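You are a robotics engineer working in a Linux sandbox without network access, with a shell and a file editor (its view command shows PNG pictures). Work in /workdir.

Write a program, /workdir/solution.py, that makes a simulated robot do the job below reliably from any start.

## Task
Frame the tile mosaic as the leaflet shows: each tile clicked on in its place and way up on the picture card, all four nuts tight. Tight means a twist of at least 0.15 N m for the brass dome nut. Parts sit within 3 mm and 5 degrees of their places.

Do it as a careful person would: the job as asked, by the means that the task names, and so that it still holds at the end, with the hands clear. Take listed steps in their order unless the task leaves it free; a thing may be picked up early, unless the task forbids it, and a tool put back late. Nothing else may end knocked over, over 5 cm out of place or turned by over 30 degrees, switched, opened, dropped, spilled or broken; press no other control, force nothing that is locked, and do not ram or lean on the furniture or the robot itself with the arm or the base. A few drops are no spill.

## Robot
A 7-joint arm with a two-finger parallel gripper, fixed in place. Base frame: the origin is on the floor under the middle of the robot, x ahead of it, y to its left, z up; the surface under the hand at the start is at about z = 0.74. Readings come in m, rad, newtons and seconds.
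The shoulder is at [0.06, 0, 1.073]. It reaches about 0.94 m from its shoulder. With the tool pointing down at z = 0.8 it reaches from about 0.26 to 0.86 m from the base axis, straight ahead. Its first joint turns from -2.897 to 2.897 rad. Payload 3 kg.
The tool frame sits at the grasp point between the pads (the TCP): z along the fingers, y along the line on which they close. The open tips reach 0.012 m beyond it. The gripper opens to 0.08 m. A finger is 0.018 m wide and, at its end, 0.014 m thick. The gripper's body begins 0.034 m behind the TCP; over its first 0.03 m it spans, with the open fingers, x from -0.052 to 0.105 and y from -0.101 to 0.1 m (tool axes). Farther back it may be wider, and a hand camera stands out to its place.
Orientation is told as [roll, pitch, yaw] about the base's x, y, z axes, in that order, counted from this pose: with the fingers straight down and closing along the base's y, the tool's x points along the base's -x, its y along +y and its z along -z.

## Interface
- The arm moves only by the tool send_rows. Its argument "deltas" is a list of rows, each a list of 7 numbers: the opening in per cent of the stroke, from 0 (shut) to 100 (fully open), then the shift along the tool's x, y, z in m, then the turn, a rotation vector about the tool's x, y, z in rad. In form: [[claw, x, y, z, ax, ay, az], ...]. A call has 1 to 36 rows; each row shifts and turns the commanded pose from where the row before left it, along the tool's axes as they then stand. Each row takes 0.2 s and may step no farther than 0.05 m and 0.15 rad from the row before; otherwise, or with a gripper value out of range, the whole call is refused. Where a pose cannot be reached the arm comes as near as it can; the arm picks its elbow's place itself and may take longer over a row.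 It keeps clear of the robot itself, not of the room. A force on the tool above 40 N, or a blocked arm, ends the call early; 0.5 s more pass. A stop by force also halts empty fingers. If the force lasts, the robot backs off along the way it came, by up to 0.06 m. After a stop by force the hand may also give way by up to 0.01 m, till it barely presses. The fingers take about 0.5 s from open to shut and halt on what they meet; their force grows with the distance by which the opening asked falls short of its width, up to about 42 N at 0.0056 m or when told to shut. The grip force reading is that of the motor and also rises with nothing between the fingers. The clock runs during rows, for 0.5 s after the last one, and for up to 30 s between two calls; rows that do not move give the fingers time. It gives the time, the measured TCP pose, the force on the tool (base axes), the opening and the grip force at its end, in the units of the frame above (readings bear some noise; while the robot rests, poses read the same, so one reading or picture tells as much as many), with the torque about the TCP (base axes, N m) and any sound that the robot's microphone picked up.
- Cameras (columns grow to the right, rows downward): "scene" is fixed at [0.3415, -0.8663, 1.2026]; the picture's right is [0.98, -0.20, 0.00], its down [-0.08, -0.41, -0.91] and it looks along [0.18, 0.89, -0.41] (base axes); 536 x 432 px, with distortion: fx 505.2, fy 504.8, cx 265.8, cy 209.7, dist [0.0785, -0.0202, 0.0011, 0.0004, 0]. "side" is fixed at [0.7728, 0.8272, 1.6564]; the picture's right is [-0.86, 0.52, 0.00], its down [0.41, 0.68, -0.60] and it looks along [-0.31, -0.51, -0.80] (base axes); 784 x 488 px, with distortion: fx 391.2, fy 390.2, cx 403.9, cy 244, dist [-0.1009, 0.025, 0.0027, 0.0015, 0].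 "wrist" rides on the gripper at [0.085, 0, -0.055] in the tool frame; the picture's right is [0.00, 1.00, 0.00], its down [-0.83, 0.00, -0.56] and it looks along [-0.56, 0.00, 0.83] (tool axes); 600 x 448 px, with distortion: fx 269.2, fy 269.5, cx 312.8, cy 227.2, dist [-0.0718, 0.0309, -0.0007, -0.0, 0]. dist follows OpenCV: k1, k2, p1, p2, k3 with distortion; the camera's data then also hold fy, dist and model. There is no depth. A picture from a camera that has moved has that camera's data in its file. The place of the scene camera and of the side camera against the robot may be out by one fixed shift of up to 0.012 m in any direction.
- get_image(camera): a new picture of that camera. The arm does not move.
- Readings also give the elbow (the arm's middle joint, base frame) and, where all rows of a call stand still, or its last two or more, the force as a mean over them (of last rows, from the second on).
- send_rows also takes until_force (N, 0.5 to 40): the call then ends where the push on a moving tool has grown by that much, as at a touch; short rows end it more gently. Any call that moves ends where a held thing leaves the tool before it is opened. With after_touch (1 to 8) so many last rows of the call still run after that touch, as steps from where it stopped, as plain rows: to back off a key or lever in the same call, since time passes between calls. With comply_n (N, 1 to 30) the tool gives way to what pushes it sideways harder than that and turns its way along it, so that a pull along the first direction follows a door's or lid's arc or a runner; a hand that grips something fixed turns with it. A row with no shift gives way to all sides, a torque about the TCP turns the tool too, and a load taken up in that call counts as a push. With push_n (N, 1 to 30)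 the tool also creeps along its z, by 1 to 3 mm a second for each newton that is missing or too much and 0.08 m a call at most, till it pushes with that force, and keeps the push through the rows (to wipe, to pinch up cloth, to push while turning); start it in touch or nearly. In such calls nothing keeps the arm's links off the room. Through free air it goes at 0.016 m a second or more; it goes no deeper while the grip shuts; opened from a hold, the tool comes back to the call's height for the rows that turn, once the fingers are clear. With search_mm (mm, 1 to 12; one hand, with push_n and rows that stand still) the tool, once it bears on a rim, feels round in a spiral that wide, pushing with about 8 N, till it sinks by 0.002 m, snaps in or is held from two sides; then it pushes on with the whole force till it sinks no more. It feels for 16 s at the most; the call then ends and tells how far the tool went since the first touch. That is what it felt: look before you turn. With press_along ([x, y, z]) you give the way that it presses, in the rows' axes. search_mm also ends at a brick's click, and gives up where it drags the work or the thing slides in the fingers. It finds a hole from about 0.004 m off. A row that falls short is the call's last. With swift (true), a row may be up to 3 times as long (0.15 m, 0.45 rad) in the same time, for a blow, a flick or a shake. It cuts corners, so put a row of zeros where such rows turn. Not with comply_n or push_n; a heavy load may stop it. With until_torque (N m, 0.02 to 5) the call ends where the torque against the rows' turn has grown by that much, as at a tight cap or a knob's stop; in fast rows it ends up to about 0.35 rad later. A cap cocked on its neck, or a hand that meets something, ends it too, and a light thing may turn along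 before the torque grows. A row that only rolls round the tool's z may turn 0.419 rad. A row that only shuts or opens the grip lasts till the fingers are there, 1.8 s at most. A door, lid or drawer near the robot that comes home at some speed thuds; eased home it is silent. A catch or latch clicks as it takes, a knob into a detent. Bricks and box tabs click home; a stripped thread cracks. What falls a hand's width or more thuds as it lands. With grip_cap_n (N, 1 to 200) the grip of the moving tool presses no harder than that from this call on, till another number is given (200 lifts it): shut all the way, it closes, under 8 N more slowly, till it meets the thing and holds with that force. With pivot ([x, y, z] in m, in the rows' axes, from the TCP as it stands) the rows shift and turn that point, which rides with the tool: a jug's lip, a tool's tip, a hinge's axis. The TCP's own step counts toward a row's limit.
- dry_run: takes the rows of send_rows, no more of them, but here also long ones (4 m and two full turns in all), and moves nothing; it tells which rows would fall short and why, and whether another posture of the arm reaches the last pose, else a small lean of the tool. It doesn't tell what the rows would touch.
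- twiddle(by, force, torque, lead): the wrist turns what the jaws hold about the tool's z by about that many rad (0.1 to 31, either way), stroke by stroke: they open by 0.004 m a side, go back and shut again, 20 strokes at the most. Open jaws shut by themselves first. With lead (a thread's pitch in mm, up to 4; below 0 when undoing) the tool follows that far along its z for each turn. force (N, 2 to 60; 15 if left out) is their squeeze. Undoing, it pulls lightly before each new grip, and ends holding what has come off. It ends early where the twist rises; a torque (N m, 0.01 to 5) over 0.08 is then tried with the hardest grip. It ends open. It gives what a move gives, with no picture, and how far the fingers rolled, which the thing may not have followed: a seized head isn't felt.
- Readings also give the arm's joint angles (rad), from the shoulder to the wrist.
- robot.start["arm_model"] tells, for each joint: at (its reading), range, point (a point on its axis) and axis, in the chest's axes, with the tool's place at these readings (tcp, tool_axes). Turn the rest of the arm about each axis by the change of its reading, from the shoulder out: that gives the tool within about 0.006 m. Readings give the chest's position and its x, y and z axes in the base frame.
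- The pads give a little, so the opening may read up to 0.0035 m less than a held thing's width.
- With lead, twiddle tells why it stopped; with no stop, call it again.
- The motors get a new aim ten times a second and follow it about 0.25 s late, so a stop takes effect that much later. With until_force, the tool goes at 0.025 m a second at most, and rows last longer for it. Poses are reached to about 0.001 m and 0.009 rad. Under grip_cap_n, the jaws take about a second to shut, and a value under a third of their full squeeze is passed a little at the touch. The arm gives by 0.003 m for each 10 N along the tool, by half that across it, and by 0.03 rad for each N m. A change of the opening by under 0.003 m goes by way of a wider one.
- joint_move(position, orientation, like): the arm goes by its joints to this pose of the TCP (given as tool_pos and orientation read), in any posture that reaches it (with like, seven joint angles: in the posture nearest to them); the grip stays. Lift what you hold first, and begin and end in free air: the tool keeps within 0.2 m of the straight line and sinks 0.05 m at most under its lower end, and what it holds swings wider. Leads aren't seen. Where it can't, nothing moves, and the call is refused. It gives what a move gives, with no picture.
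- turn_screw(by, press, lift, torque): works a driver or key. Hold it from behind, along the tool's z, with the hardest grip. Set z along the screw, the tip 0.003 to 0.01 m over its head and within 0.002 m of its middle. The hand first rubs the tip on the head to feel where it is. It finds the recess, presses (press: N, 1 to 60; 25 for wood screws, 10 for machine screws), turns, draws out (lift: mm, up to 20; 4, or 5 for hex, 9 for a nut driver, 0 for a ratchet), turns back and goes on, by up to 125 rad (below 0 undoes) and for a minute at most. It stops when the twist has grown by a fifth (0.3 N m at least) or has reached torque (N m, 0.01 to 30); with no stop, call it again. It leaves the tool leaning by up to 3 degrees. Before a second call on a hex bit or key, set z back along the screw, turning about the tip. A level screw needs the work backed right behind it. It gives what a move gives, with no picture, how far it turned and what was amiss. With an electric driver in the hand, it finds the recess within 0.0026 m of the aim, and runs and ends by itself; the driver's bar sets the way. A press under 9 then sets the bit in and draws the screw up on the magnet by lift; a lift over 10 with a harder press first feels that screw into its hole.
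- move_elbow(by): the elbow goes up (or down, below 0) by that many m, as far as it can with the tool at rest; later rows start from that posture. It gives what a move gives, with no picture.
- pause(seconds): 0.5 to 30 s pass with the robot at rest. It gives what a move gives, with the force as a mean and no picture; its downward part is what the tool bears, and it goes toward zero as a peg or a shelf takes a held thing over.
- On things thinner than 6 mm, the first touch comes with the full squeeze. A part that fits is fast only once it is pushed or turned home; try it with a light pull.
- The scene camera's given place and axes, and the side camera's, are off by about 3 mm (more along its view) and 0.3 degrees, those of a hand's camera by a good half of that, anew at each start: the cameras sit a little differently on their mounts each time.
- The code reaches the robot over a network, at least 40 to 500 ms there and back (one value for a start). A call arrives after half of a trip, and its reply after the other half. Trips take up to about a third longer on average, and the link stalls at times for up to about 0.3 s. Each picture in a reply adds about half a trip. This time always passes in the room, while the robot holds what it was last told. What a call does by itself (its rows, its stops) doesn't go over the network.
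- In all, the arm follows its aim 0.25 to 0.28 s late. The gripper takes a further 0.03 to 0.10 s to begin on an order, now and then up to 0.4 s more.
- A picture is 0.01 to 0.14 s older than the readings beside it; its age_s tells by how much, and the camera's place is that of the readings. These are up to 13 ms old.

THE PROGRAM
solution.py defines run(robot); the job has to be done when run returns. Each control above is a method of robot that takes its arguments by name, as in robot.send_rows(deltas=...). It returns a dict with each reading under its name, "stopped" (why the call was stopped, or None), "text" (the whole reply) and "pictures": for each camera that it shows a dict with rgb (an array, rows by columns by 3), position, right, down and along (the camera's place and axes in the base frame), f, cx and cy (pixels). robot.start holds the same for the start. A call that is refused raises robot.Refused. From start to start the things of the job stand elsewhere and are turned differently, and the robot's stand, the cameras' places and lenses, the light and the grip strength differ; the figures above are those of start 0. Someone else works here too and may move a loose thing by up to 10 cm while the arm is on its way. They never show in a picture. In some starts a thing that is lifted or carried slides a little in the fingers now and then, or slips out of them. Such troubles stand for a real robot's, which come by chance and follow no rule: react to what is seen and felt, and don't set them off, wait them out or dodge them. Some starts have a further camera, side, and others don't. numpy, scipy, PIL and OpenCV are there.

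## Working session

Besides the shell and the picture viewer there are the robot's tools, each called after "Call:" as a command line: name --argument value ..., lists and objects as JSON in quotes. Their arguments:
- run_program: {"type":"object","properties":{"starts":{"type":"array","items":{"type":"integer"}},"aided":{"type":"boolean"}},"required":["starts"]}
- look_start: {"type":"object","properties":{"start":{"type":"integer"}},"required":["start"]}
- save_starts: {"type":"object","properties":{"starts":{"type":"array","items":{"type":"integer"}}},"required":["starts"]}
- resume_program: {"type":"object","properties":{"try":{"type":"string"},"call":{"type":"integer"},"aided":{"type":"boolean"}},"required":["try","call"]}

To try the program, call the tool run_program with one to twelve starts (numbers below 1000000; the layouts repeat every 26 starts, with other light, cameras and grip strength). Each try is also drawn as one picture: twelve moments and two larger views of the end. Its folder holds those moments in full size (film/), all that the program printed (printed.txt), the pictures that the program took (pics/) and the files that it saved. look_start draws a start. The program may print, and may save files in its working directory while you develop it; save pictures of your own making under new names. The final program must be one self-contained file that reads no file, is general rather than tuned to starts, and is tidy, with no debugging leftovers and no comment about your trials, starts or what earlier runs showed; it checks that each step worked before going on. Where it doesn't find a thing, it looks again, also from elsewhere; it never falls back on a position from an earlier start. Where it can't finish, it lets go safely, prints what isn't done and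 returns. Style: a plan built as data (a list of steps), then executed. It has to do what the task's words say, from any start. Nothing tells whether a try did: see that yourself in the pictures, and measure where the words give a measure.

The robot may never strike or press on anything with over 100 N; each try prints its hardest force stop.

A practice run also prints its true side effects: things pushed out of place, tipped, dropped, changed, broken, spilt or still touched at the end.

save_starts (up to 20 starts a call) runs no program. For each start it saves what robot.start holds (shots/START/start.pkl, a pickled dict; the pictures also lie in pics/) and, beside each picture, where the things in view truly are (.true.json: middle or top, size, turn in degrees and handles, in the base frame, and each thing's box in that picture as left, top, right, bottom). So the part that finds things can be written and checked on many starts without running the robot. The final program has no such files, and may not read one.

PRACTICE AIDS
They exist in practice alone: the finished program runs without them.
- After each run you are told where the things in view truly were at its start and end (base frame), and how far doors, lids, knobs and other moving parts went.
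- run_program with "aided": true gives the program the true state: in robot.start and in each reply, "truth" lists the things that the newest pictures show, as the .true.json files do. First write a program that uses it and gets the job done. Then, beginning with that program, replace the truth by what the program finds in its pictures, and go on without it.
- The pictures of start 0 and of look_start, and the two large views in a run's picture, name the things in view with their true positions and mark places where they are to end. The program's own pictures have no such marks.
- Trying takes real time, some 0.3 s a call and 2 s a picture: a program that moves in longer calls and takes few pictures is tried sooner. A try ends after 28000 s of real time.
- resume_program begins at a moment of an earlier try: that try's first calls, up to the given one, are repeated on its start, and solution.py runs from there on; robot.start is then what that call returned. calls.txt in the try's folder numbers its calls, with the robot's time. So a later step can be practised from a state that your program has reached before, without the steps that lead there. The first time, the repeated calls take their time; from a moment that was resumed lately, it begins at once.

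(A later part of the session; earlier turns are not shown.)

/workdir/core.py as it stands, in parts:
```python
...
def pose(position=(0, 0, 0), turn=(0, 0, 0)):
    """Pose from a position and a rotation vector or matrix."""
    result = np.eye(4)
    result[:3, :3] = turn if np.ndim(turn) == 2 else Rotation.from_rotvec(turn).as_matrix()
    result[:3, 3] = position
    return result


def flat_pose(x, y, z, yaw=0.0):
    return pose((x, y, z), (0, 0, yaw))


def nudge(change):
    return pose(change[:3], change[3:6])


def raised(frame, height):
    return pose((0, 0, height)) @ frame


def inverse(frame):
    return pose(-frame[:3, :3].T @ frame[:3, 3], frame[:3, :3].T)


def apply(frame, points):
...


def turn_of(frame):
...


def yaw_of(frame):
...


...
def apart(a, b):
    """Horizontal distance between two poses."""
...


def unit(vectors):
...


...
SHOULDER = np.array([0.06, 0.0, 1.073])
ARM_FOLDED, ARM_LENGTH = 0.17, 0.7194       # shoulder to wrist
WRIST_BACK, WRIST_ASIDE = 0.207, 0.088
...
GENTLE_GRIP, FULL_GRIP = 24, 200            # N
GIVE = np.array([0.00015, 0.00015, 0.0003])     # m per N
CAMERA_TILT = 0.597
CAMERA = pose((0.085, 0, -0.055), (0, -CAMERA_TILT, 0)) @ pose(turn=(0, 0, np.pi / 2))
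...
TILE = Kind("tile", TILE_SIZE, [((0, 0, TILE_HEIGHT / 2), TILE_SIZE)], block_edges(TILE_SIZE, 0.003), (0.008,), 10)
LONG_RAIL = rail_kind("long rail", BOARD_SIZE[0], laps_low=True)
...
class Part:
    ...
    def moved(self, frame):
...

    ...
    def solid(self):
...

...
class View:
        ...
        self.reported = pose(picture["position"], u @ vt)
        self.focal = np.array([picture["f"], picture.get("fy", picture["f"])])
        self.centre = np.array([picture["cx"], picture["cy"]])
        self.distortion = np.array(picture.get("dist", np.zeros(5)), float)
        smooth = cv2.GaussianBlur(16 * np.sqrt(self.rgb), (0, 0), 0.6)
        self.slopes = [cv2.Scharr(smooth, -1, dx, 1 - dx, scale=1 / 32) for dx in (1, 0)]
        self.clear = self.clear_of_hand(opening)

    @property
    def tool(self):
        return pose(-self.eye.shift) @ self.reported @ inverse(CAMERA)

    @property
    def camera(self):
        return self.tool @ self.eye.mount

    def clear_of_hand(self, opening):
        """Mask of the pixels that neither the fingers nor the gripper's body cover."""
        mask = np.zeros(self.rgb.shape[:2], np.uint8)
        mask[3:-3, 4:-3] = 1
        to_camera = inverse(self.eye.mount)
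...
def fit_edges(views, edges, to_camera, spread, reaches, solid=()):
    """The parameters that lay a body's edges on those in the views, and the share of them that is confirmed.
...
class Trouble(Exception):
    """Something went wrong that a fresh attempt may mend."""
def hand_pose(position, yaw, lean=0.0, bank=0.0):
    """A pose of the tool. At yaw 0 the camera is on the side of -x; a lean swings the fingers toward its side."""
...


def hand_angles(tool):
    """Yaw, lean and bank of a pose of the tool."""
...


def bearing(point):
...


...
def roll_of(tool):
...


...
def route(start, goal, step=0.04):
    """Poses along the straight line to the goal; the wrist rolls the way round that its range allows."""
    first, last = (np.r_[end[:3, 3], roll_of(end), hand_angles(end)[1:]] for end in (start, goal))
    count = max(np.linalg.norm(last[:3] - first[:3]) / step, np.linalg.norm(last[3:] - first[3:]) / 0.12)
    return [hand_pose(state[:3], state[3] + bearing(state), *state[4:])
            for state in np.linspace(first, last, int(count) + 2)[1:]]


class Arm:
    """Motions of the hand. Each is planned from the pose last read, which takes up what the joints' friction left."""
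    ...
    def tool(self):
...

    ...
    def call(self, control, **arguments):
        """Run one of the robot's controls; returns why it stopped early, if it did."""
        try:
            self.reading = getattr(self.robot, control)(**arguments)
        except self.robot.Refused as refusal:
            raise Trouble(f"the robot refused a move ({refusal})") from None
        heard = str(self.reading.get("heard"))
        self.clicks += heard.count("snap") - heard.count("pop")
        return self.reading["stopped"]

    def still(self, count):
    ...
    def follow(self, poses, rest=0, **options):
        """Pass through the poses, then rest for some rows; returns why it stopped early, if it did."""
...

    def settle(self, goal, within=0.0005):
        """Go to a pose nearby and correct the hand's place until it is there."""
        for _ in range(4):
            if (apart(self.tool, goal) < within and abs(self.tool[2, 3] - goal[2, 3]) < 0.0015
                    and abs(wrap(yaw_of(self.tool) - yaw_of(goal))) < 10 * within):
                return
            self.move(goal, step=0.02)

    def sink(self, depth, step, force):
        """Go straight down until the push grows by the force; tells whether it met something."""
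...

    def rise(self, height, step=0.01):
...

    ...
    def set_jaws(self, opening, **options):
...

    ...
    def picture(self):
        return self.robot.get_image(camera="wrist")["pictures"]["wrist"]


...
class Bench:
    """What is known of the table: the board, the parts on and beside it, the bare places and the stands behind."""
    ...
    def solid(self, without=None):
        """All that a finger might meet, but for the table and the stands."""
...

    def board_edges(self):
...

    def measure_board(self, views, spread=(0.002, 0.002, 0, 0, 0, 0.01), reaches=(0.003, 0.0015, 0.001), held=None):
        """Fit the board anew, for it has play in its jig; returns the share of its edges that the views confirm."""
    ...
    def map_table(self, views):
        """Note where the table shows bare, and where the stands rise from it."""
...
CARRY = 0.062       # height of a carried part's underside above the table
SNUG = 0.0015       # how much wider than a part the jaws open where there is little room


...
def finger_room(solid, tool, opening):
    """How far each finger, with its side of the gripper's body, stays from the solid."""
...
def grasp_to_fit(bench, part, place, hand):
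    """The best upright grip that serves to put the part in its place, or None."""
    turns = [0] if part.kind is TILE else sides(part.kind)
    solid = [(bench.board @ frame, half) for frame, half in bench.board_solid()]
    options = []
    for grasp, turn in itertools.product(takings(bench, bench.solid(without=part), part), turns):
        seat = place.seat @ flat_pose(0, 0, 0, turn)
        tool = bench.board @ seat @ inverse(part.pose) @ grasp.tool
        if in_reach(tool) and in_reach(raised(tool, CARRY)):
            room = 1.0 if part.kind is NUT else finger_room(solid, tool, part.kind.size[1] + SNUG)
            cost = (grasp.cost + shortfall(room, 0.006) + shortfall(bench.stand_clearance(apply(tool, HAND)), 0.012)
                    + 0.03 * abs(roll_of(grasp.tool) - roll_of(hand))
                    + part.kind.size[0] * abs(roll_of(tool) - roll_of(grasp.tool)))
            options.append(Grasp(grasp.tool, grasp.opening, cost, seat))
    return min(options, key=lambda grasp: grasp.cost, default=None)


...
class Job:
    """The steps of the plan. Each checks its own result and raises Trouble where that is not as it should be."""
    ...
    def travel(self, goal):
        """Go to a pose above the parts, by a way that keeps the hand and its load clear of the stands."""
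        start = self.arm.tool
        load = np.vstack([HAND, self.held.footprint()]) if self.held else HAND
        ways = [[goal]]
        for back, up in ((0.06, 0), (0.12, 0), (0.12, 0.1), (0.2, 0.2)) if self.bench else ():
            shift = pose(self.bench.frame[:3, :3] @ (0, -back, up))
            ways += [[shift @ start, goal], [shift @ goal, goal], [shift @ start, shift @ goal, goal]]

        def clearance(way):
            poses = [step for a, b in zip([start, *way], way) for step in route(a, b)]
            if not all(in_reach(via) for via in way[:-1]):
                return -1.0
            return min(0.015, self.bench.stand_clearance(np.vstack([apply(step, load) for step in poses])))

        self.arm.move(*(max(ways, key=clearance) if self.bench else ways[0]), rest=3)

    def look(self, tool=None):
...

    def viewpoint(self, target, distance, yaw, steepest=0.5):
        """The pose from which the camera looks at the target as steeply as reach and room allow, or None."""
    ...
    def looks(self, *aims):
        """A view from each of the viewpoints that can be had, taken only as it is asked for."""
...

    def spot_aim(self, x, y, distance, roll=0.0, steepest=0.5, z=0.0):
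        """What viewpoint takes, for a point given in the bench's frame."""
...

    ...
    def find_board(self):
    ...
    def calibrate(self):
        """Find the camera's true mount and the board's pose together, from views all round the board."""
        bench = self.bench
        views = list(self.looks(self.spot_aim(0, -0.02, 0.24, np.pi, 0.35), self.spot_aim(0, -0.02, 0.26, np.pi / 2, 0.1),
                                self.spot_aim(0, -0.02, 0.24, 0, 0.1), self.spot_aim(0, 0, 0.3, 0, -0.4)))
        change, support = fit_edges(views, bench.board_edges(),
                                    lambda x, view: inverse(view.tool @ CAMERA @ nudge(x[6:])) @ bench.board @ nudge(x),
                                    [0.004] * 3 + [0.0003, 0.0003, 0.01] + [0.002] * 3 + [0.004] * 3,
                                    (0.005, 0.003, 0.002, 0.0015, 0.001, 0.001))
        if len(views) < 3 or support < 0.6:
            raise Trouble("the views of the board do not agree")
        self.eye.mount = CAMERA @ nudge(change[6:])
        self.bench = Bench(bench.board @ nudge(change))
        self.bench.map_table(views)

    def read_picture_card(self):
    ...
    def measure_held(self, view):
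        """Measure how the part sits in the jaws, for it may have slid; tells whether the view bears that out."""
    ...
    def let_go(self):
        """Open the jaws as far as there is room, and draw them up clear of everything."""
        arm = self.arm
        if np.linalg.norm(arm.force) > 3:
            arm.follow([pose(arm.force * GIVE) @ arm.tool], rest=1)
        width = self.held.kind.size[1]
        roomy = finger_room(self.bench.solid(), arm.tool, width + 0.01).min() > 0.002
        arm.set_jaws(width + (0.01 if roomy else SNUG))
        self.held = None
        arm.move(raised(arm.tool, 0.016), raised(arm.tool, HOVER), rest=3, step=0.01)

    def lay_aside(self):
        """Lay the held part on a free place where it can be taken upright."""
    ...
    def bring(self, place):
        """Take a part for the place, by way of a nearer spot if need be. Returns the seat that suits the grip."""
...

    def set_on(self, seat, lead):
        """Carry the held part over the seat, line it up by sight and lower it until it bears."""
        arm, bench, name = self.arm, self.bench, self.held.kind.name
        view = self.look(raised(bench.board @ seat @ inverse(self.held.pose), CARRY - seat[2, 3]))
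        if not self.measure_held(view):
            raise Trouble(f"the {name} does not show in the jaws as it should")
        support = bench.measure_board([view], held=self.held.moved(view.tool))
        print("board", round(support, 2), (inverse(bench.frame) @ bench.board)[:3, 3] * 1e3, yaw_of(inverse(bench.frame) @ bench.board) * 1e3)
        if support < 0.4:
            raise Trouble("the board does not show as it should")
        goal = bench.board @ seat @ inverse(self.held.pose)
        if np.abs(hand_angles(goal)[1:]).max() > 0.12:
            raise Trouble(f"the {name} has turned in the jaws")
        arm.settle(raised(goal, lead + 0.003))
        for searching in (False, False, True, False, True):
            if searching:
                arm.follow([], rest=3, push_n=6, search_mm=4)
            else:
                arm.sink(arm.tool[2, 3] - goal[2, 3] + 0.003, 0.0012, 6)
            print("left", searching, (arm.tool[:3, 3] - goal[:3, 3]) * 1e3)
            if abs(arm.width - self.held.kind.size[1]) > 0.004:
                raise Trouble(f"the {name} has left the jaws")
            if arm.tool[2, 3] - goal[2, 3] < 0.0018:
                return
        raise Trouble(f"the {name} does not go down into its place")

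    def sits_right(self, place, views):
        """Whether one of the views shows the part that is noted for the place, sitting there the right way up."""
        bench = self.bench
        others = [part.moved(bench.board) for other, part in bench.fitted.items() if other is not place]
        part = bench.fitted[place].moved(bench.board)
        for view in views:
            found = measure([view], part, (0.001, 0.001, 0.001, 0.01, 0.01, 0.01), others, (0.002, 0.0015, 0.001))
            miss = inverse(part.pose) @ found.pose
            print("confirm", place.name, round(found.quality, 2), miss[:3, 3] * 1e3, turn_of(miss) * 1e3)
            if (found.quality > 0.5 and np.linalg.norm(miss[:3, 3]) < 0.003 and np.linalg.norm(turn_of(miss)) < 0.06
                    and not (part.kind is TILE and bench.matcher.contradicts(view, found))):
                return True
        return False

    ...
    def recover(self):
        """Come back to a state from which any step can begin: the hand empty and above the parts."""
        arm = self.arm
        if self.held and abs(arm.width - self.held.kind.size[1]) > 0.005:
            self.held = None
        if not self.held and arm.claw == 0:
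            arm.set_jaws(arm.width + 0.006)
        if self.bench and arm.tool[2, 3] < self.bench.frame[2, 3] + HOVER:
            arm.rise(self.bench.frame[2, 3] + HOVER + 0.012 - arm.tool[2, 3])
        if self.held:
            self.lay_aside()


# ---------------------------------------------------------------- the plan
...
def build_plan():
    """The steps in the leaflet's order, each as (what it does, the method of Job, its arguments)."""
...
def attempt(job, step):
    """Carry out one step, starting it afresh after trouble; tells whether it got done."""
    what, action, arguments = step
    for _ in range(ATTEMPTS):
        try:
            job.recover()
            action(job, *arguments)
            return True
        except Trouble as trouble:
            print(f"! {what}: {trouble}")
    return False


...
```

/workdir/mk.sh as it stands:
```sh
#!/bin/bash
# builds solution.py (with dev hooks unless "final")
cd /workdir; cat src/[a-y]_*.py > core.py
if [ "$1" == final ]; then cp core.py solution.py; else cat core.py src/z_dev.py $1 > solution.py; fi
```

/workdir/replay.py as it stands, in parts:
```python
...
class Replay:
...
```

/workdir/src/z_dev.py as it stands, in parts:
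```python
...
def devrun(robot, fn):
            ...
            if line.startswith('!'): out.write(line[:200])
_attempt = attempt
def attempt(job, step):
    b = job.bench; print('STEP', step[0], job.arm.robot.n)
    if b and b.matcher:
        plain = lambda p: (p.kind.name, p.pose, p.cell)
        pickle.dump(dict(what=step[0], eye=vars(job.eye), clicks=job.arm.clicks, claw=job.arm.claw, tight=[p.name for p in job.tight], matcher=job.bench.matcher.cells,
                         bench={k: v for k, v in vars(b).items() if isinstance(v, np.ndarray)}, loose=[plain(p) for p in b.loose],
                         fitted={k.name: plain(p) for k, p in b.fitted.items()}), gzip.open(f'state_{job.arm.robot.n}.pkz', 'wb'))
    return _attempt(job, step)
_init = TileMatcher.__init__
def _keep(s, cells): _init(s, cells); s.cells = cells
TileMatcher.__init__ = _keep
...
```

```bash
cd /workdir && ls runs/014_start75 runs/014_start75/film; ls runs/014_start75/pics | tail -70 | grep png | tr '\n' ' '; grep -n "^!\|^grasp" runs/014_start75/log.txt | tail -8
```

```text
runs/014_start75:
calls.txt
film
film.png
log.txt
pics
printed.txt
rec.pkl
solution.py
state_101.pkz
state_12.pkz
state_130.pkz
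state_145.pkz
state_161.pkz
state_18.pkz
state_189.pkz
state_231.pkz
state_255.pkz
state_278.pkz
state_304.pkz
state_31.pkz
state_344.pkz
state_359.pkz
state_413.pkz
state_428.pkz
state_45.pkz
state_481.pkz
state_495.pkz
state_551.pkz
state_69.pkz
state_84.pkz

runs/014_start75/film:
00_0s.png
01_57s.png
02_97s.png
03_161s.png
04_225s.png
05_319s.png
06_447s.png
07_617s.png
08_804s.png
09_991s.png
10_1159s.png
11_1340s.png
471_wrist.png 479_wrist.png 534_wrist.png 536_wrist.png 543_wrist.png 548_wrist.png 606_wrist.png 608_wrist.png 617_wrist.png 619_wrist.png 621_wrist.png 623_wrist.png 625_wrist.png 627_wrist.png 630_wrist.png 632_wrist.png 635_wrist.png 637_wrist.png 639_wrist.png 641_wrist.png 643_wrist.png 645_wrist.png 647_wrist.png 649_wrist.png 651_wrist.png 653_wrist.png 655_wrist.png 658_wrist.png 660_wrist.png 662_wrist.png 664_wrist.png 666_wrist.png 668_wrist.png 670_wrist.png 672_wrist.png 687:grasp the top left nut True 0.0 [0.4726 0.5258 0.7555] [-2.2712  0.      0.    ] 0.039999999999999994
695:! put on the top left nut: the arm fell short (stopped in row 10: the held thing left the tool; the commanded pose is now the measured one)
725:grasp the top left nut True 0.03 [ 0.7422 -0.0639  0.7555] [-0.5259  0.      0.    ] 0.039999999999999994
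729:! put on the top left nut: the nut does not lie as it did
757:! put on the top left nut: no nut for it is to be found
779:grasp the top left nut True 0.03 [ 0.7428 -0.0649  0.7555] [-0.5259  0.      0.    ] 0.039999999999999994
783:! put on the top left nut: the nut does not lie as it did
784:! Not done: put on the top left nut; tighten the top left nut; look the mosaic over
```

```bash
cd /workdir && python3 - <<'E'
import cv2,numpy as np
d='runs/014_start75/pics/'
ims=[cv2.imread(d+f'{n}_wrist.png') for n in (619,630,635,632)]
cv2.imwrite('v/a.png',np.vstack([np.hstack(ims[:2]),np.hstack(ims[2:])]))
E
```

```text
(no output)
```

View /workdir/v/a.png

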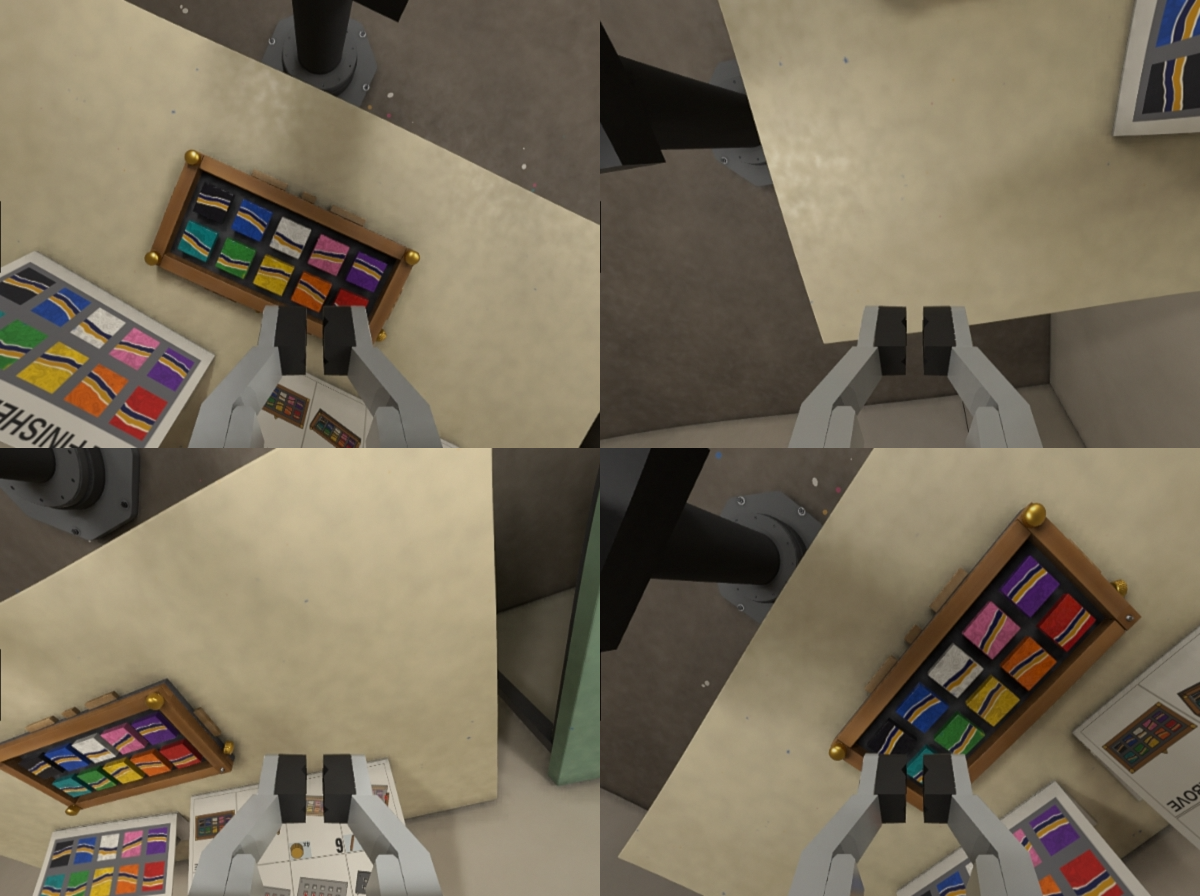

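```bash
cd /workdir
python3 - <<'E'
import re
def sub(f,a,b):
    s=open(f).read(); assert s.count(a)==1,(f,a,s.count(a)); open(f,'w').write(s.replace(a,b))
sub('src/a_base.py','ARM_FOLDED, ARM_LENGTH = 0.17, 0.7194 ','ARM_FOLDED, ARM_LENGTH = 0.213, 0.7194')
sub('src/a_base.py','GIVE = np.array([0.00015, 0.00015, 0.0003])     # m per N\n','LEAST_OPENING = 0.0033                      # the jaws make a smaller change by way of a much wider one\n')
sub('src/d_arm.py','''    """Poses along the straight line to the goal; the wrist rolls the way round that its range allows."""
    first, last = (np.r_[end[:3, 3], roll_of(end), hand_angles(end)[1:]] for end in (start, goal))
    count = max(np.linalg.norm(last[:3] - first[:3]) / step, np.linalg.norm(last[3:] - first[3:]) / 0.12)
    return [hand_pose(state[:3], state[3] + bearing(state), *state[4:])
            for state in np.linspace(first, last, int(count) + 2)[1:]]
''','''    """Poses along the straight line to the goal, bent round the shoulder; the wrist rolls the way its range allows."""
    first, last = (np.r_[end[:3, 3], roll_of(end), hand_angles(end)[1:]] for end in (start, goal))
    count = max(np.linalg.norm(last[:3] - first[:3]) / step, np.linalg.norm(last[3:] - first[3:]) / 0.12)
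    states = np.linspace(first, last, int(count) + 2)
    out = states[:, :2] - SHOULDER[:2]
    ranges = np.linalg.norm(out, axis=1, keepdims=True)
    states[:, :2] = SHOULDER[:2] + unit(out) * np.maximum(ranges, min(0.38, ranges[0, 0], ranges[-1, 0]))
    return [hand_pose(state[:3], state[3] + bearing(state), *state[4:]) for state in states[1:]]
''')
sub('src/d_arm.py','''    @property
    def force(self):
        return np.array(self.reading.get("mean force", self.reading["force"]))

''','''    def listen(self, reply):
        heard = str(reply.get("heard"))
        self.clicks += heard.count("snap") - heard.count("pop")
        return reply

''')
sub('src/d_arm.py','''            self.reading = getattr(self.robot, control)(**arguments)
''','''            self.reading = self.listen(getattr(self.robot, control)(**arguments))
''')
sub('src/d_arm.py','''        heard = str(self.reading.get("heard"))
        self.clicks += heard.count("snap") - heard.count("pop")
        return self.reading["stopped"]
''','''        return self.reading["stopped"]
''')
sub('src/d_arm.py','''        return self.robot.get_image(camera="wrist")["pictures"]["wrist"]
''','''        return self.listen(self.robot.get_image(camera="wrist"))["pictures"]["wrist"]
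''')
sub('src/d_arm.py','''    def settle(self, goal, within=0.0005):''','''    def unwind(self):
        """Near its own axis the shoulder may swing round; if it has, go high up and take the plain posture again."""
        if abs(self.reading["joint angles"][2]) < 1.6:
            return
        angle, roll = bearing(self.tool[:3, 3]), np.clip(roll_of(self.tool), -1.0, 2.5)
        high = hand_pose(SHOULDER + (0.48 * np.cos(angle), 0.48 * np.sin(angle), 0.06), angle + roll)
        self.follow(route(self.tool, raised(self.tool, 0.05)) + route(raised(self.tool, 0.05), high))
        self.call("joint_move", position=high[:3, 3].tolist(), orientation=hand_angles(high)[::-1].tolist(),
                  like=[float(angle), 0.0, 0.0, 1.8, 0.0, 1.3, float(-roll)])

    def settle(self, goal, within=0.0005):''')
sub('src/f_grasp.py','SNUG = 0.0015       # how much wider than a part the jaws open where there is little room\n','')
sub('src/f_grasp.py','part.kind.size[1] + SNUG','part.kind.size[1] + LEAST_OPENING / 2')
g='src/g_job.py'
sub(g,'''        start = self.arm.tool
        load =''','''        self.arm.unwind()
        start = self.arm.tool
        load =''')
sub(g,'''        change, support = fit_edges(views, bench.board_edges(),
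                                    lambda x, view: inverse(view.tool @ CAMERA @ nudge(x[6:])) @ bench.board @ nudge(x),
                                    [0.004] * 3 + [0.0003, 0.0003, 0.01] + [0.002] * 3 + [0.004] * 3,
                                    (0.005, 0.003, 0.002, 0.0015, 0.001, 0.001))
        if len(views) < 3 or support < 0.6:
            raise Trouble("the views of the board do not agree")
        self.eye.mount = CAMERA @ nudge(change[6:])
        self.bench = Bench(bench.board @ nudge(change))
        self.bench.map_table(views)
''','''
        def fit(board):
            change, support = fit_edges(views, bench.board_edges(),
                                        lambda x, view: inverse(view.tool @ CAMERA @ nudge(x[6:])) @ board @ nudge(x),
                                        [0.004] * 3 + [0.0003, 0.0003, 0.01] + [0.002] * 3 + [0.004] * 3,
                                        (0.005, 0.003, 0.002, 0.0015, 0.001, 0.001))
            return support, board @ nudge(change), CAMERA @ nudge(change[6:])

        support, board, mount = max((fit(guess) for guess in [bench.board, *map(spot_board, views)] if guess is not None),
                                    key=lambda result: result[0])
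        print("calib", len(views), support)
        if len(views) < 3 or support < 0.6:
            raise Trouble("the views of the board do not agree")
        self.eye.mount = mount
        self.bench = Bench(board)
        self.bench.map_table(views)
''')
sub(g,'''        if np.linalg.norm(arm.force) > 3:
            arm.follow([pose(arm.force * GIVE) @ arm.tool], rest=1)
        width = self.held.kind.size[1]
        roomy = finger_room(self.bench.solid(), arm.tool, width + 0.01).min() > 0.002
        arm.set_jaws(width + (0.01 if roomy else SNUG))
''','''        roomy = finger_room(self.bench.solid(), arm.tool, arm.width + 0.01).min() > 0.002
        arm.set_jaws(arm.width + (0.01 if roomy else LEAST_OPENING))
''')
s=open(g).read()
a=s.index('    def set_on(self'); b=s.index('    def sits_right')
s=s[:a]+'''    def line_up(self, seat):
        """Look at the held part and the board; returns the pose of the tool that puts the part in its seat."""
        bench, name = self.bench, self.held.kind.name
        view = self.look()
        if not self.measure_held(view):
            raise Trouble(f"the {name} does not show in the jaws as it should")
        support = bench.measure_board([view], held=self.held.moved(view.tool))
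        print("board", round(support, 2), (inverse(bench.frame) @ bench.board)[:3, 3] * 1e3, yaw_of(inverse(bench.frame) @ bench.board) * 1e3)
        goal = bench.board @ seat @ inverse(self.held.pose)
        if np.abs(hand_angles(goal)[1:]).max() > 0.12:
            raise Trouble(f"the {name} has turned in the jaws")
        return goal

    def set_on(self, seat, lead):
        """Carry the held part over the seat and lower it until it clicks or is down; where it sticks, look and feel."""
        arm, kind = self.arm, self.held.kind
        self.travel(raised(self.bench.board @ seat @ inverse(self.held.pose), CARRY - seat[2, 3]))
        goal, clicks = self.line_up(seat), arm.clicks
        for action in ("align", "lower", "look", "feel", "lower", "look", "align", "lower", "feel"):
            if action == "look":
                goal = self.line_up(seat)
            if action == "align" or (action == "look" and apart(arm.tool, goal) > 0.0025):
                if arm.tool[2, 3] < goal[2, 3] + lead + 0.002:
                    arm.rise(goal[2, 3] + lead + 0.003 - arm.tool[2, 3])
                arm.settle(raised(goal, lead + 0.003))
            if action == "feel" and arm.tool[2, 3] < goal[2, 3] + lead + 0.001:
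                arm.follow([], rest=3, push_n=6, search_mm=4)
            elif action != "look":
                arm.sink(arm.tool[2, 3] - goal[2, 3] + 0.003, 0.0012, 6)
            print("left", action, (arm.tool[:3, 3] - goal[:3, 3]) * 1e3)
            if abs(arm.width - kind.size[1]) > 0.004:
                raise Trouble(f"the {kind.name} has left the jaws")
            if arm.tool[2, 3] - goal[2, 3] < 0.0018 or (kind is TILE and arm.clicks > clicks):
                return
        raise Trouble(f"the {kind.name} does not go down into its place")

'''+s[b:]
s=s.replace('''        if self.held:
            self.lay_aside()
''','''        if self.held:
            self.lay_aside()
        arm.claw = 100.0
''')
open(g,'w').write(s)
sub('src/h_plan.py','''    job.recover()
    print("! Not''','''    attempt(job, ("put the hand away", lambda job: None, ()))
    print("! Not''')
E
./mk.sh; cat > t20.py <<'E'
from core import *
from replay import *
for d in ['runs/014_start61','runs/014_start56']:
    job=Job(Replay(d)); job.arm.unwind=lambda:None
    job.find_board(); print(job.bench.board[:3,3],yaw_of(job.bench.board))
    import time; t=time.time()
    job.calibrate(); print(job.bench.board[:3,3],time.time()-t)
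E
python3 t20.py
```

```text
[ 0.48351751 -0.25741156  0.74352423] -2.3557949026979217
calib 3 0.8214826021180031
[ 0.47732682 -0.26559052  0.73854736] 2.535637140274048
[0.57624497 0.0499246  0.74070134] -1.568490324895954
calib 3 0.8786299329858526
[0.57511971 0.05003581 0.73869597] 2.5927605628967285
```

```bash
cd /workdir && python3 - <<'E'
def sub(f,a,b):
    s=open(f).read(); assert s.count(a)==1,(f,a,s.count(a)); open(f,'w').write(s.replace(a,b))
g='src/g_job.py'
sub(g,'''self.spot_aim(0, -0.02, 0.24, 0, 0.1), self.spot_aim(0, 0, 0.3, 0, -0.4)))''','''self.spot_aim(0, -0.02, 0.24, 0, 0.1), self.spot_aim(0, 0, 0.3, 0, -0.4),
                                self.spot_aim(0, -0.02, 0.28, -1.3, -0.3)))''')
sub(g,'if len(views) < 3 or support < 0.6:','if len(views) < 4 or support < 0.6:')
E
./mk.sh; cat > t21.py <<'E'
from core import *
np.set_printoptions(precision=2,suppress=True)
class R: start=dict(tool_pos=[.4,0,1],orientation=[0,0,0])
for r in (.45,.5,.58,.68):
  for b,dy in ((0,0),(-.55,-.25),(.5,.3)):
    job=Job(R); job.bench=Bench(flat_pose(.06+r*np.cos(b),r*np.sin(b),.74,b+dy-np.pi/2))
    out=[]
    for aim in (job.spot_aim(0, -0.02, 0.24, np.pi, 0.35), job.spot_aim(0, -0.02, 0.26, np.pi / 2, 0.1),job.spot_aim(0, -0.02, 0.24, 0, 0.1), job.spot_aim(0, 0, 0.3, 0, -0.4),job.spot_aim(0, -0.02, 0.28, -1.3, -0.3)):
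        t=job.viewpoint(*aim); out.append(None if t is None else round(hand_angles(t)[1],2))
    for x,y in ((0.44, 0), (0, -0.12), (-0.44, 0)):
        t=job.viewpoint(*job.spot_aim(x,y,.45)); out.append(None if t is None else round(hand_angles(t)[1],2))
    print(r,b,*out)
E
python3 t21.py; ls shots | wc -l; python3 - <<'E'
import glob,json,numpy as np
R=[]
for f in sorted(glob.glob('/workdir/shots/*/pics/*scene*.true.json')+glob.glob('/workdir/shots/*/*scene*.true.json')):
    T=json.load(open(f)); T=T if isinstance(T,list) else T.get('things',T)
    r=[(round(float(np.hypot(t['centre'][0]-.06,t['centre'][1])),3),t['name'][:9]) for t in T if 'centre' in t and any(k in t['name'] for k in('nut','tile','rail'))]
    R+= [x for x in r if x[0]<.335]
print(sorted(R))
E
```

```text
0.45 0 0.35 0.1 0.1 None -0.3 0.3 0.5 0.3
0.45 -0.55 0.35 0.1 0.1 None -0.3 0.5 0.5 0.2
0.45 0.5 0.35 0.1 0.1 None -0.3 0.2 0.5 0.5
0.5 0 0.35 0.1 0.1 None -0.3 0.3 0.5 0.3
0.5 -0.55 0.35 0.1 0.1 None -0.3 0.4 0.5 0.1
0.5 0.5 0.35 0.1 0.1 None -0.3 0.1 0.5 0.4
0.58 0 0.35 0.1 0.1 -0.4 -0.3 0.2 0.5 0.2
0.58 -0.55 0.35 0.1 0.1 -0.4 -0.3 0.3 0.5 0.0
0.58 0.5 0.35 0.1 0.1 -0.4 -0.3 0.0 0.5 0.3
0.68 0 0.35 0.1 0.1 -0.4 -0.3 0.0 0.4 0.0
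0.68 -0.55 0.35 0.1 0.1 -0.4 -0.3 0.2 0.4 -0.1
0.68 0.5 0.35 0.1 0.1 -0.4 -0.3 -0.1 0.4 0.2
26
[(0.254, 'brass dom'), (0.271, 'long fram'), (0.277, 'brass dom'), (0.291, 'brass dom'), (0.3, 'long fram'), (0.312, 'long fram'), (0.315, 'purple po'), (0.324, 'long fram'), (0.324, 'long fram'), (0.324, 'long fram'), (0.326, 'brass dom'), (0.327, 'long fram'), (0.328, 'long fram'), (0.329, 'long fram'), (0.331, 'brass dom'), (0.334, 'long fram')]
```

```bash
cd /workdir && cat > ex20.py <<'E'
def fn(robot):
    arm=Arm(robot)
    def go(p):
        s=arm.follow(route(arm.tool,p),rest=2); print('! miss',np.round((arm.tool[:3,3]-p[:3,3])*1e3),np.round(turn_of(inverse(p)@arm.tool),2),arm.reading['joint angles'],s)
    at=lambda r,b,z,roll: hand_pose((.06+r*np.cos(b),r*np.sin(b),z),b+roll)
    for b,roll in ((0,1.57),(-.6,-1.57),(.6,1.57),(-1.0,1.9)):
        go(at(.45,b,.86,roll)); arm.unwind()
        for r in (.29,.27,.24):
            go(at(r,b,.836,roll))
        go(at(.45,b,.86,roll))
    p=at(.45,0,.9,1.57)
    arm.call('joint_move',position=p[:3,3].tolist(),orientation=hand_angles(p)[::-1].tolist(),like=[2.5,-.2,-2.5,2.5,0,.5,-1.57])
    print('! flipped',arm.reading['joint angles'],arm.reading['t'])
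    arm.unwind(); print('! back',arm.reading['joint angles'],arm.reading['t'],arm.reading['tool_pos'],arm.reading['text'][-200:])
def run(robot): devrun(robot,fn)
E
./mk.sh ex20.py
```

```text
(no output)
```

Call:
run_program --starts '[0]'

```text
start 0: the program ran to its end; ended at 88 s after 30 calls; force stops 0; side effects: none; picture: runs/015_start0/film.png
truly, at the start (base frame, m): long frame rail middle [0.423, 0.177, 0.75], turned -90.0 degrees; short frame rail middle [0.634, 0.407, 0.75], turned -6.0 degrees; long frame rail middle [0.472, 0.104, 0.75], turned -88.0 degrees; short frame rail middle [0.676, -0.102, 0.75], turned -8.0 degrees; brass dome nut middle [0.393, 0.599, 0.747], turned -141.0 degrees; brass dome nut middle [0.412, 0.55, 0.747], turned 152.0 degrees; brass dome nut middle [0.424, -0.22, 0.747], turned 51.0 degrees; brass dome nut middle [0.522, -0.273, 0.747], turned -130.0 degrees; red poured tile middle [0.601, -0.4, 0.746], turned 86.0 degrees; orange poured tile middle [0.638, 0.5, 0.746], turned 60.0 degrees; yellow poured tile middle [0.629, -0.263, 0.746], turned -139.0 degrees; green poured tile middle [0.485, 0.423, 0.746], turned 4.0 degrees; teal poured tile middle [0.624, 0.662, 0.746], turned 58.0 degrees; purple poured tile middle [0.492, -0.153, 0.746], turned -62.0 degrees; pink poured tile middle [0.517, 0.626, 0.746], turned -124.0 degrees; white poured tile middle [0.432, -0.35, 0.746], turned -155.0 degrees
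truly, at the end (base frame, m): long frame rail middle [0.423, 0.177, 0.75], turned -90.0 degrees; short frame rail middle [0.634, 0.407, 0.75], turned -6.0 degrees; long frame rail middle [0.472, 0.104, 0.75], turned -88.0 degrees; short frame rail middle [0.676, -0.102, 0.75], turned -8.0 degrees; brass dome nut middle [0.393, 0.599, 0.747], turned -141.0 degrees; brass dome nut middle [0.412, 0.55, 0.747], turned 152.0 degrees; brass dome nut middle [0.424, -0.22, 0.747], turned 51.0 degrees; brass dome nut middle [0.522, -0.273, 0.747], turned -130.0 degrees; red poured tile middle [0.601, -0.4, 0.746], turned 86.0 degrees; orange poured tile middle [0.638, 0.5, 0.746], turned 60.0 degrees; yellow poured tile middle [0.629, -0.263, 0.746], turned -139.0 degrees; green poured tile middle [0.485, 0.423, 0.746], turned 4.0 degrees; teal poured tile middle [0.624, 0.662, 0.746], turned 58.0 degrees; purple poured tile middle [0.492, -0.153, 0.746], turned -62.0 degrees; pink poured tile middle [0.517, 0.626, 0.746], turned -124.0 degrees; white poured tile middle [0.432, -0.35, 0.746], turned -155.0 degrees
! miss [-1.  1. -1.] [-0. -0. -0.] [0.408, 0.131, -0.387, 2.573, 0.117, 0.45, -1.653] None
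! miss [ 2.  1. -0.] [ 0. -0.  0.] [0.719, -0.194, -0.902, 3.028, -0.579, 0.278, -1.183] None
! miss [12.  0. -0.] [0. 0. 0.] [0.869, -0.283, -1.145, 3.03, -0.855, 0.344, -1.005] None
! miss [41.  0.  0.] [ 0. -0.  0.] [0.866, -0.288, -1.143, 3.032, -0.857, 0.346, -1.004] None
! miss [-1.  0.  2.] [0.   0.01 0.  ] [1.974, -0.281, -2.047, 2.548, -0.529, 0.522, -1.189] None
! miss [ 1. -1. -2.] [ 0.  0. -0.] [1.897, -0.162, -2.531, 2.557, -0.206, 0.463, 1.71] None
! miss [ 1. -1.  1.] [-0.01  0.   -0.  ] [-1.314, -0.204, 0.909, 3.032, 0.618, 0.278, 1.154] None
! miss [-0.  0. -1.] [ 0.   -0.    0.01] [-1.56, -0.421, 1.325, 3.032, 1.096, 0.459, 0.864] None
! miss [14. -9. -1.] [ 0.   -0.    0.01] [-1.613, -0.911, 1.548, 3.032, 1.459, 0.916, 0.702] None
! miss [-1. -1. -1.] [-0.    0.   -0.01] [-2.241, -0.946, 1.721, 2.463, 1.244, 1.011, 0.745] None
! miss [1. 0. 1.] [ 0.   -0.01  0.  ] [-1.26, -0.396, 1.946, 2.52, 0.719, 0.592, -2.082] None
! miss [-0. -1. -1.] [ 0.  0. -0.] [1.372, -0.208, -0.984, 3.028, -0.658, 0.286, -1.14] None
! miss [10.  7. -0.] [ 0.  0. -0.] [1.473, -0.283, -1.15, 3.03, -0.86, 0.344, -1.007] None
! miss [34. 23. -1.] [ 0.  0. -0.] [1.468, -0.284, -1.147, 3.032, -0.864, 0.346, -1.005] None
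! miss [ 1. -0.  0.] [0. 0. 0.] [2.559, -0.304, -2.037, 2.541, -0.559, 0.529, -1.169] None
! miss [-0. -1. -1.] [-0. -0.  0.] [0.895, -0.365, -1.984, 2.527, -0.656, 0.564, -1.436] None
! miss [1. 0. 1.] [-0.  0.  0.] [-0.298, -0.206, -0.89, 3.032, -0.602, 0.286, -1.492] None
! miss [  7. -10.   0.] [-0. -0. -0.] [-0.113, -0.302, -1.171, 3.028, -0.873, 0.361, -1.33] None
! miss [ 22. -34.   0.] [-0. -0. -0.] [-0.119, -0.307, -1.169, 3.03, -0.881, 0.363, -1.325] None
! miss [-2. -1. -1.] [-0.  0. -0.] [0.949, -0.311, -2.032, 2.541, -0.579, 0.532, -1.492] None
! flipped [2.285, -0.023, -2.288, 2.566, -0.031, 0.56, -1.548] 81.0
! back [0.086, -0.244, -0.079, 2.176, -0.017, 1.208, -1.555] 87.5 [0.5401, -0.0003, 1.1332]  angles: [0.086, -0.244, -0.079, 2.176, -0.017, 1.208, -1.555]
```

```bash
cd /workdir && python3 - <<'E'
s=open('src/z_dev.py').read()
a=s.index('_attempt = attempt'); b=s.index('_init = ')
s=s[:a]+'''_attempt = attempt
def snapshot(job, what):
    b = job.bench; plain = lambda p: (p.kind.name, p.pose, p.cell)
    pickle.dump(dict(what=what, eye=vars(job.eye), clicks=job.arm.clicks, claw=job.arm.claw, tight=[p.name for p in job.tight], matcher=job.bench.matcher.cells,
                     bench={k: v for k, v in vars(b).items() if isinstance(v, np.ndarray)}, loose=[plain(p) for p in b.loose],
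                     fitted={k.name: plain(p) for k, p in b.fitted.items()}), gzip.open(f'state_{job.arm.robot.n}.pkz', 'wb'))
def attempt(job, step):
    print('STEP', step[0], job.arm.robot.n)
    if job.bench and job.bench.matcher: snapshot(job, step[0])
    return _attempt(job, step)
'''+s[b:]
open('src/z_dev.py','w').write(s)
E
cat > ex21.py <<'E'
import os
def fn(robot):
    job,plan=Job(robot),build_plan(); arm=job.arm
    key=round(robot.start['tool_pos'][0]*1e4); rng=np.random.default_rng(key)
    k=0
    while True:
        try: os.mkdir(f'/workdir/v/lock{k}'); break
        except FileExistsError: k+=1
    mode=['nut','rail','nut','rail','tile','tile','short','tile'][k%8]
    first={'tile':4+[3,3,3,3,3,5,0,6][k%8],'rail':14,'short':16,'nut':18}[mode]
    print('! mode',mode)
    for st in plan[:first]:
        if not attempt(job,st): return
    todo=[st for st in plan[first:] if st[1] is Job.put_on]
    todo={'tile':todo[:14-first],'rail':todo[1:3]+todo[4:6],'short':todo[:4],'nut':todo}[mode]
    for st in todo:
        place=st[2][0]
        try:
            job.recover(); seat=job.bring(place); b=job.bench
            goal=raised(b.board@seat@inverse(job.held.pose),CARRY-seat[2,3]); arm.unwind()
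            poses=route(arm.tool,goal)
            over=[i for i,p in enumerate(poses) if (np.abs(apply(inverse(b.board),p[:3,3])[:2])<(.215,.115)).all()] or [len(poses)-1]
            i=rng.choice(over)
            rows=[]; n=max(i,1)
            f=arm.call
            def call(c,deltas,**o):
                for r in deltas[-2:]: r[0]=min(100,(job.held.kind.size[1]+.012)/.0008)
                return f(c,deltas=deltas,**o)
            arm.call=call; arm.follow((poses+[poses[-1]]*2)[:n+2]); del arm.call
            job.held=None; arm.claw=100.; snapshot(job,st[0]); n0=robot.n
            x,y,_=apply(inverse(b.frame),arm.tool[:3,3])
            arm.rise(.03,.03)
            views=list(job.looks(*(job.spot_aim(x,y,.32 if place.kind is LONG_RAIL else .24,r,.2,.02) for r in (-1.5,0,1.5,3))))
            print('DROP',n0,robot.n,place.name,place.cell,round(x,3),round(y,3))
        except Trouble as t: print('!',t)
def run(robot): devrun(robot,fn)
E
rm -rf v/lock*; ./mk.sh ex21.py
```

```text
(no output)
```

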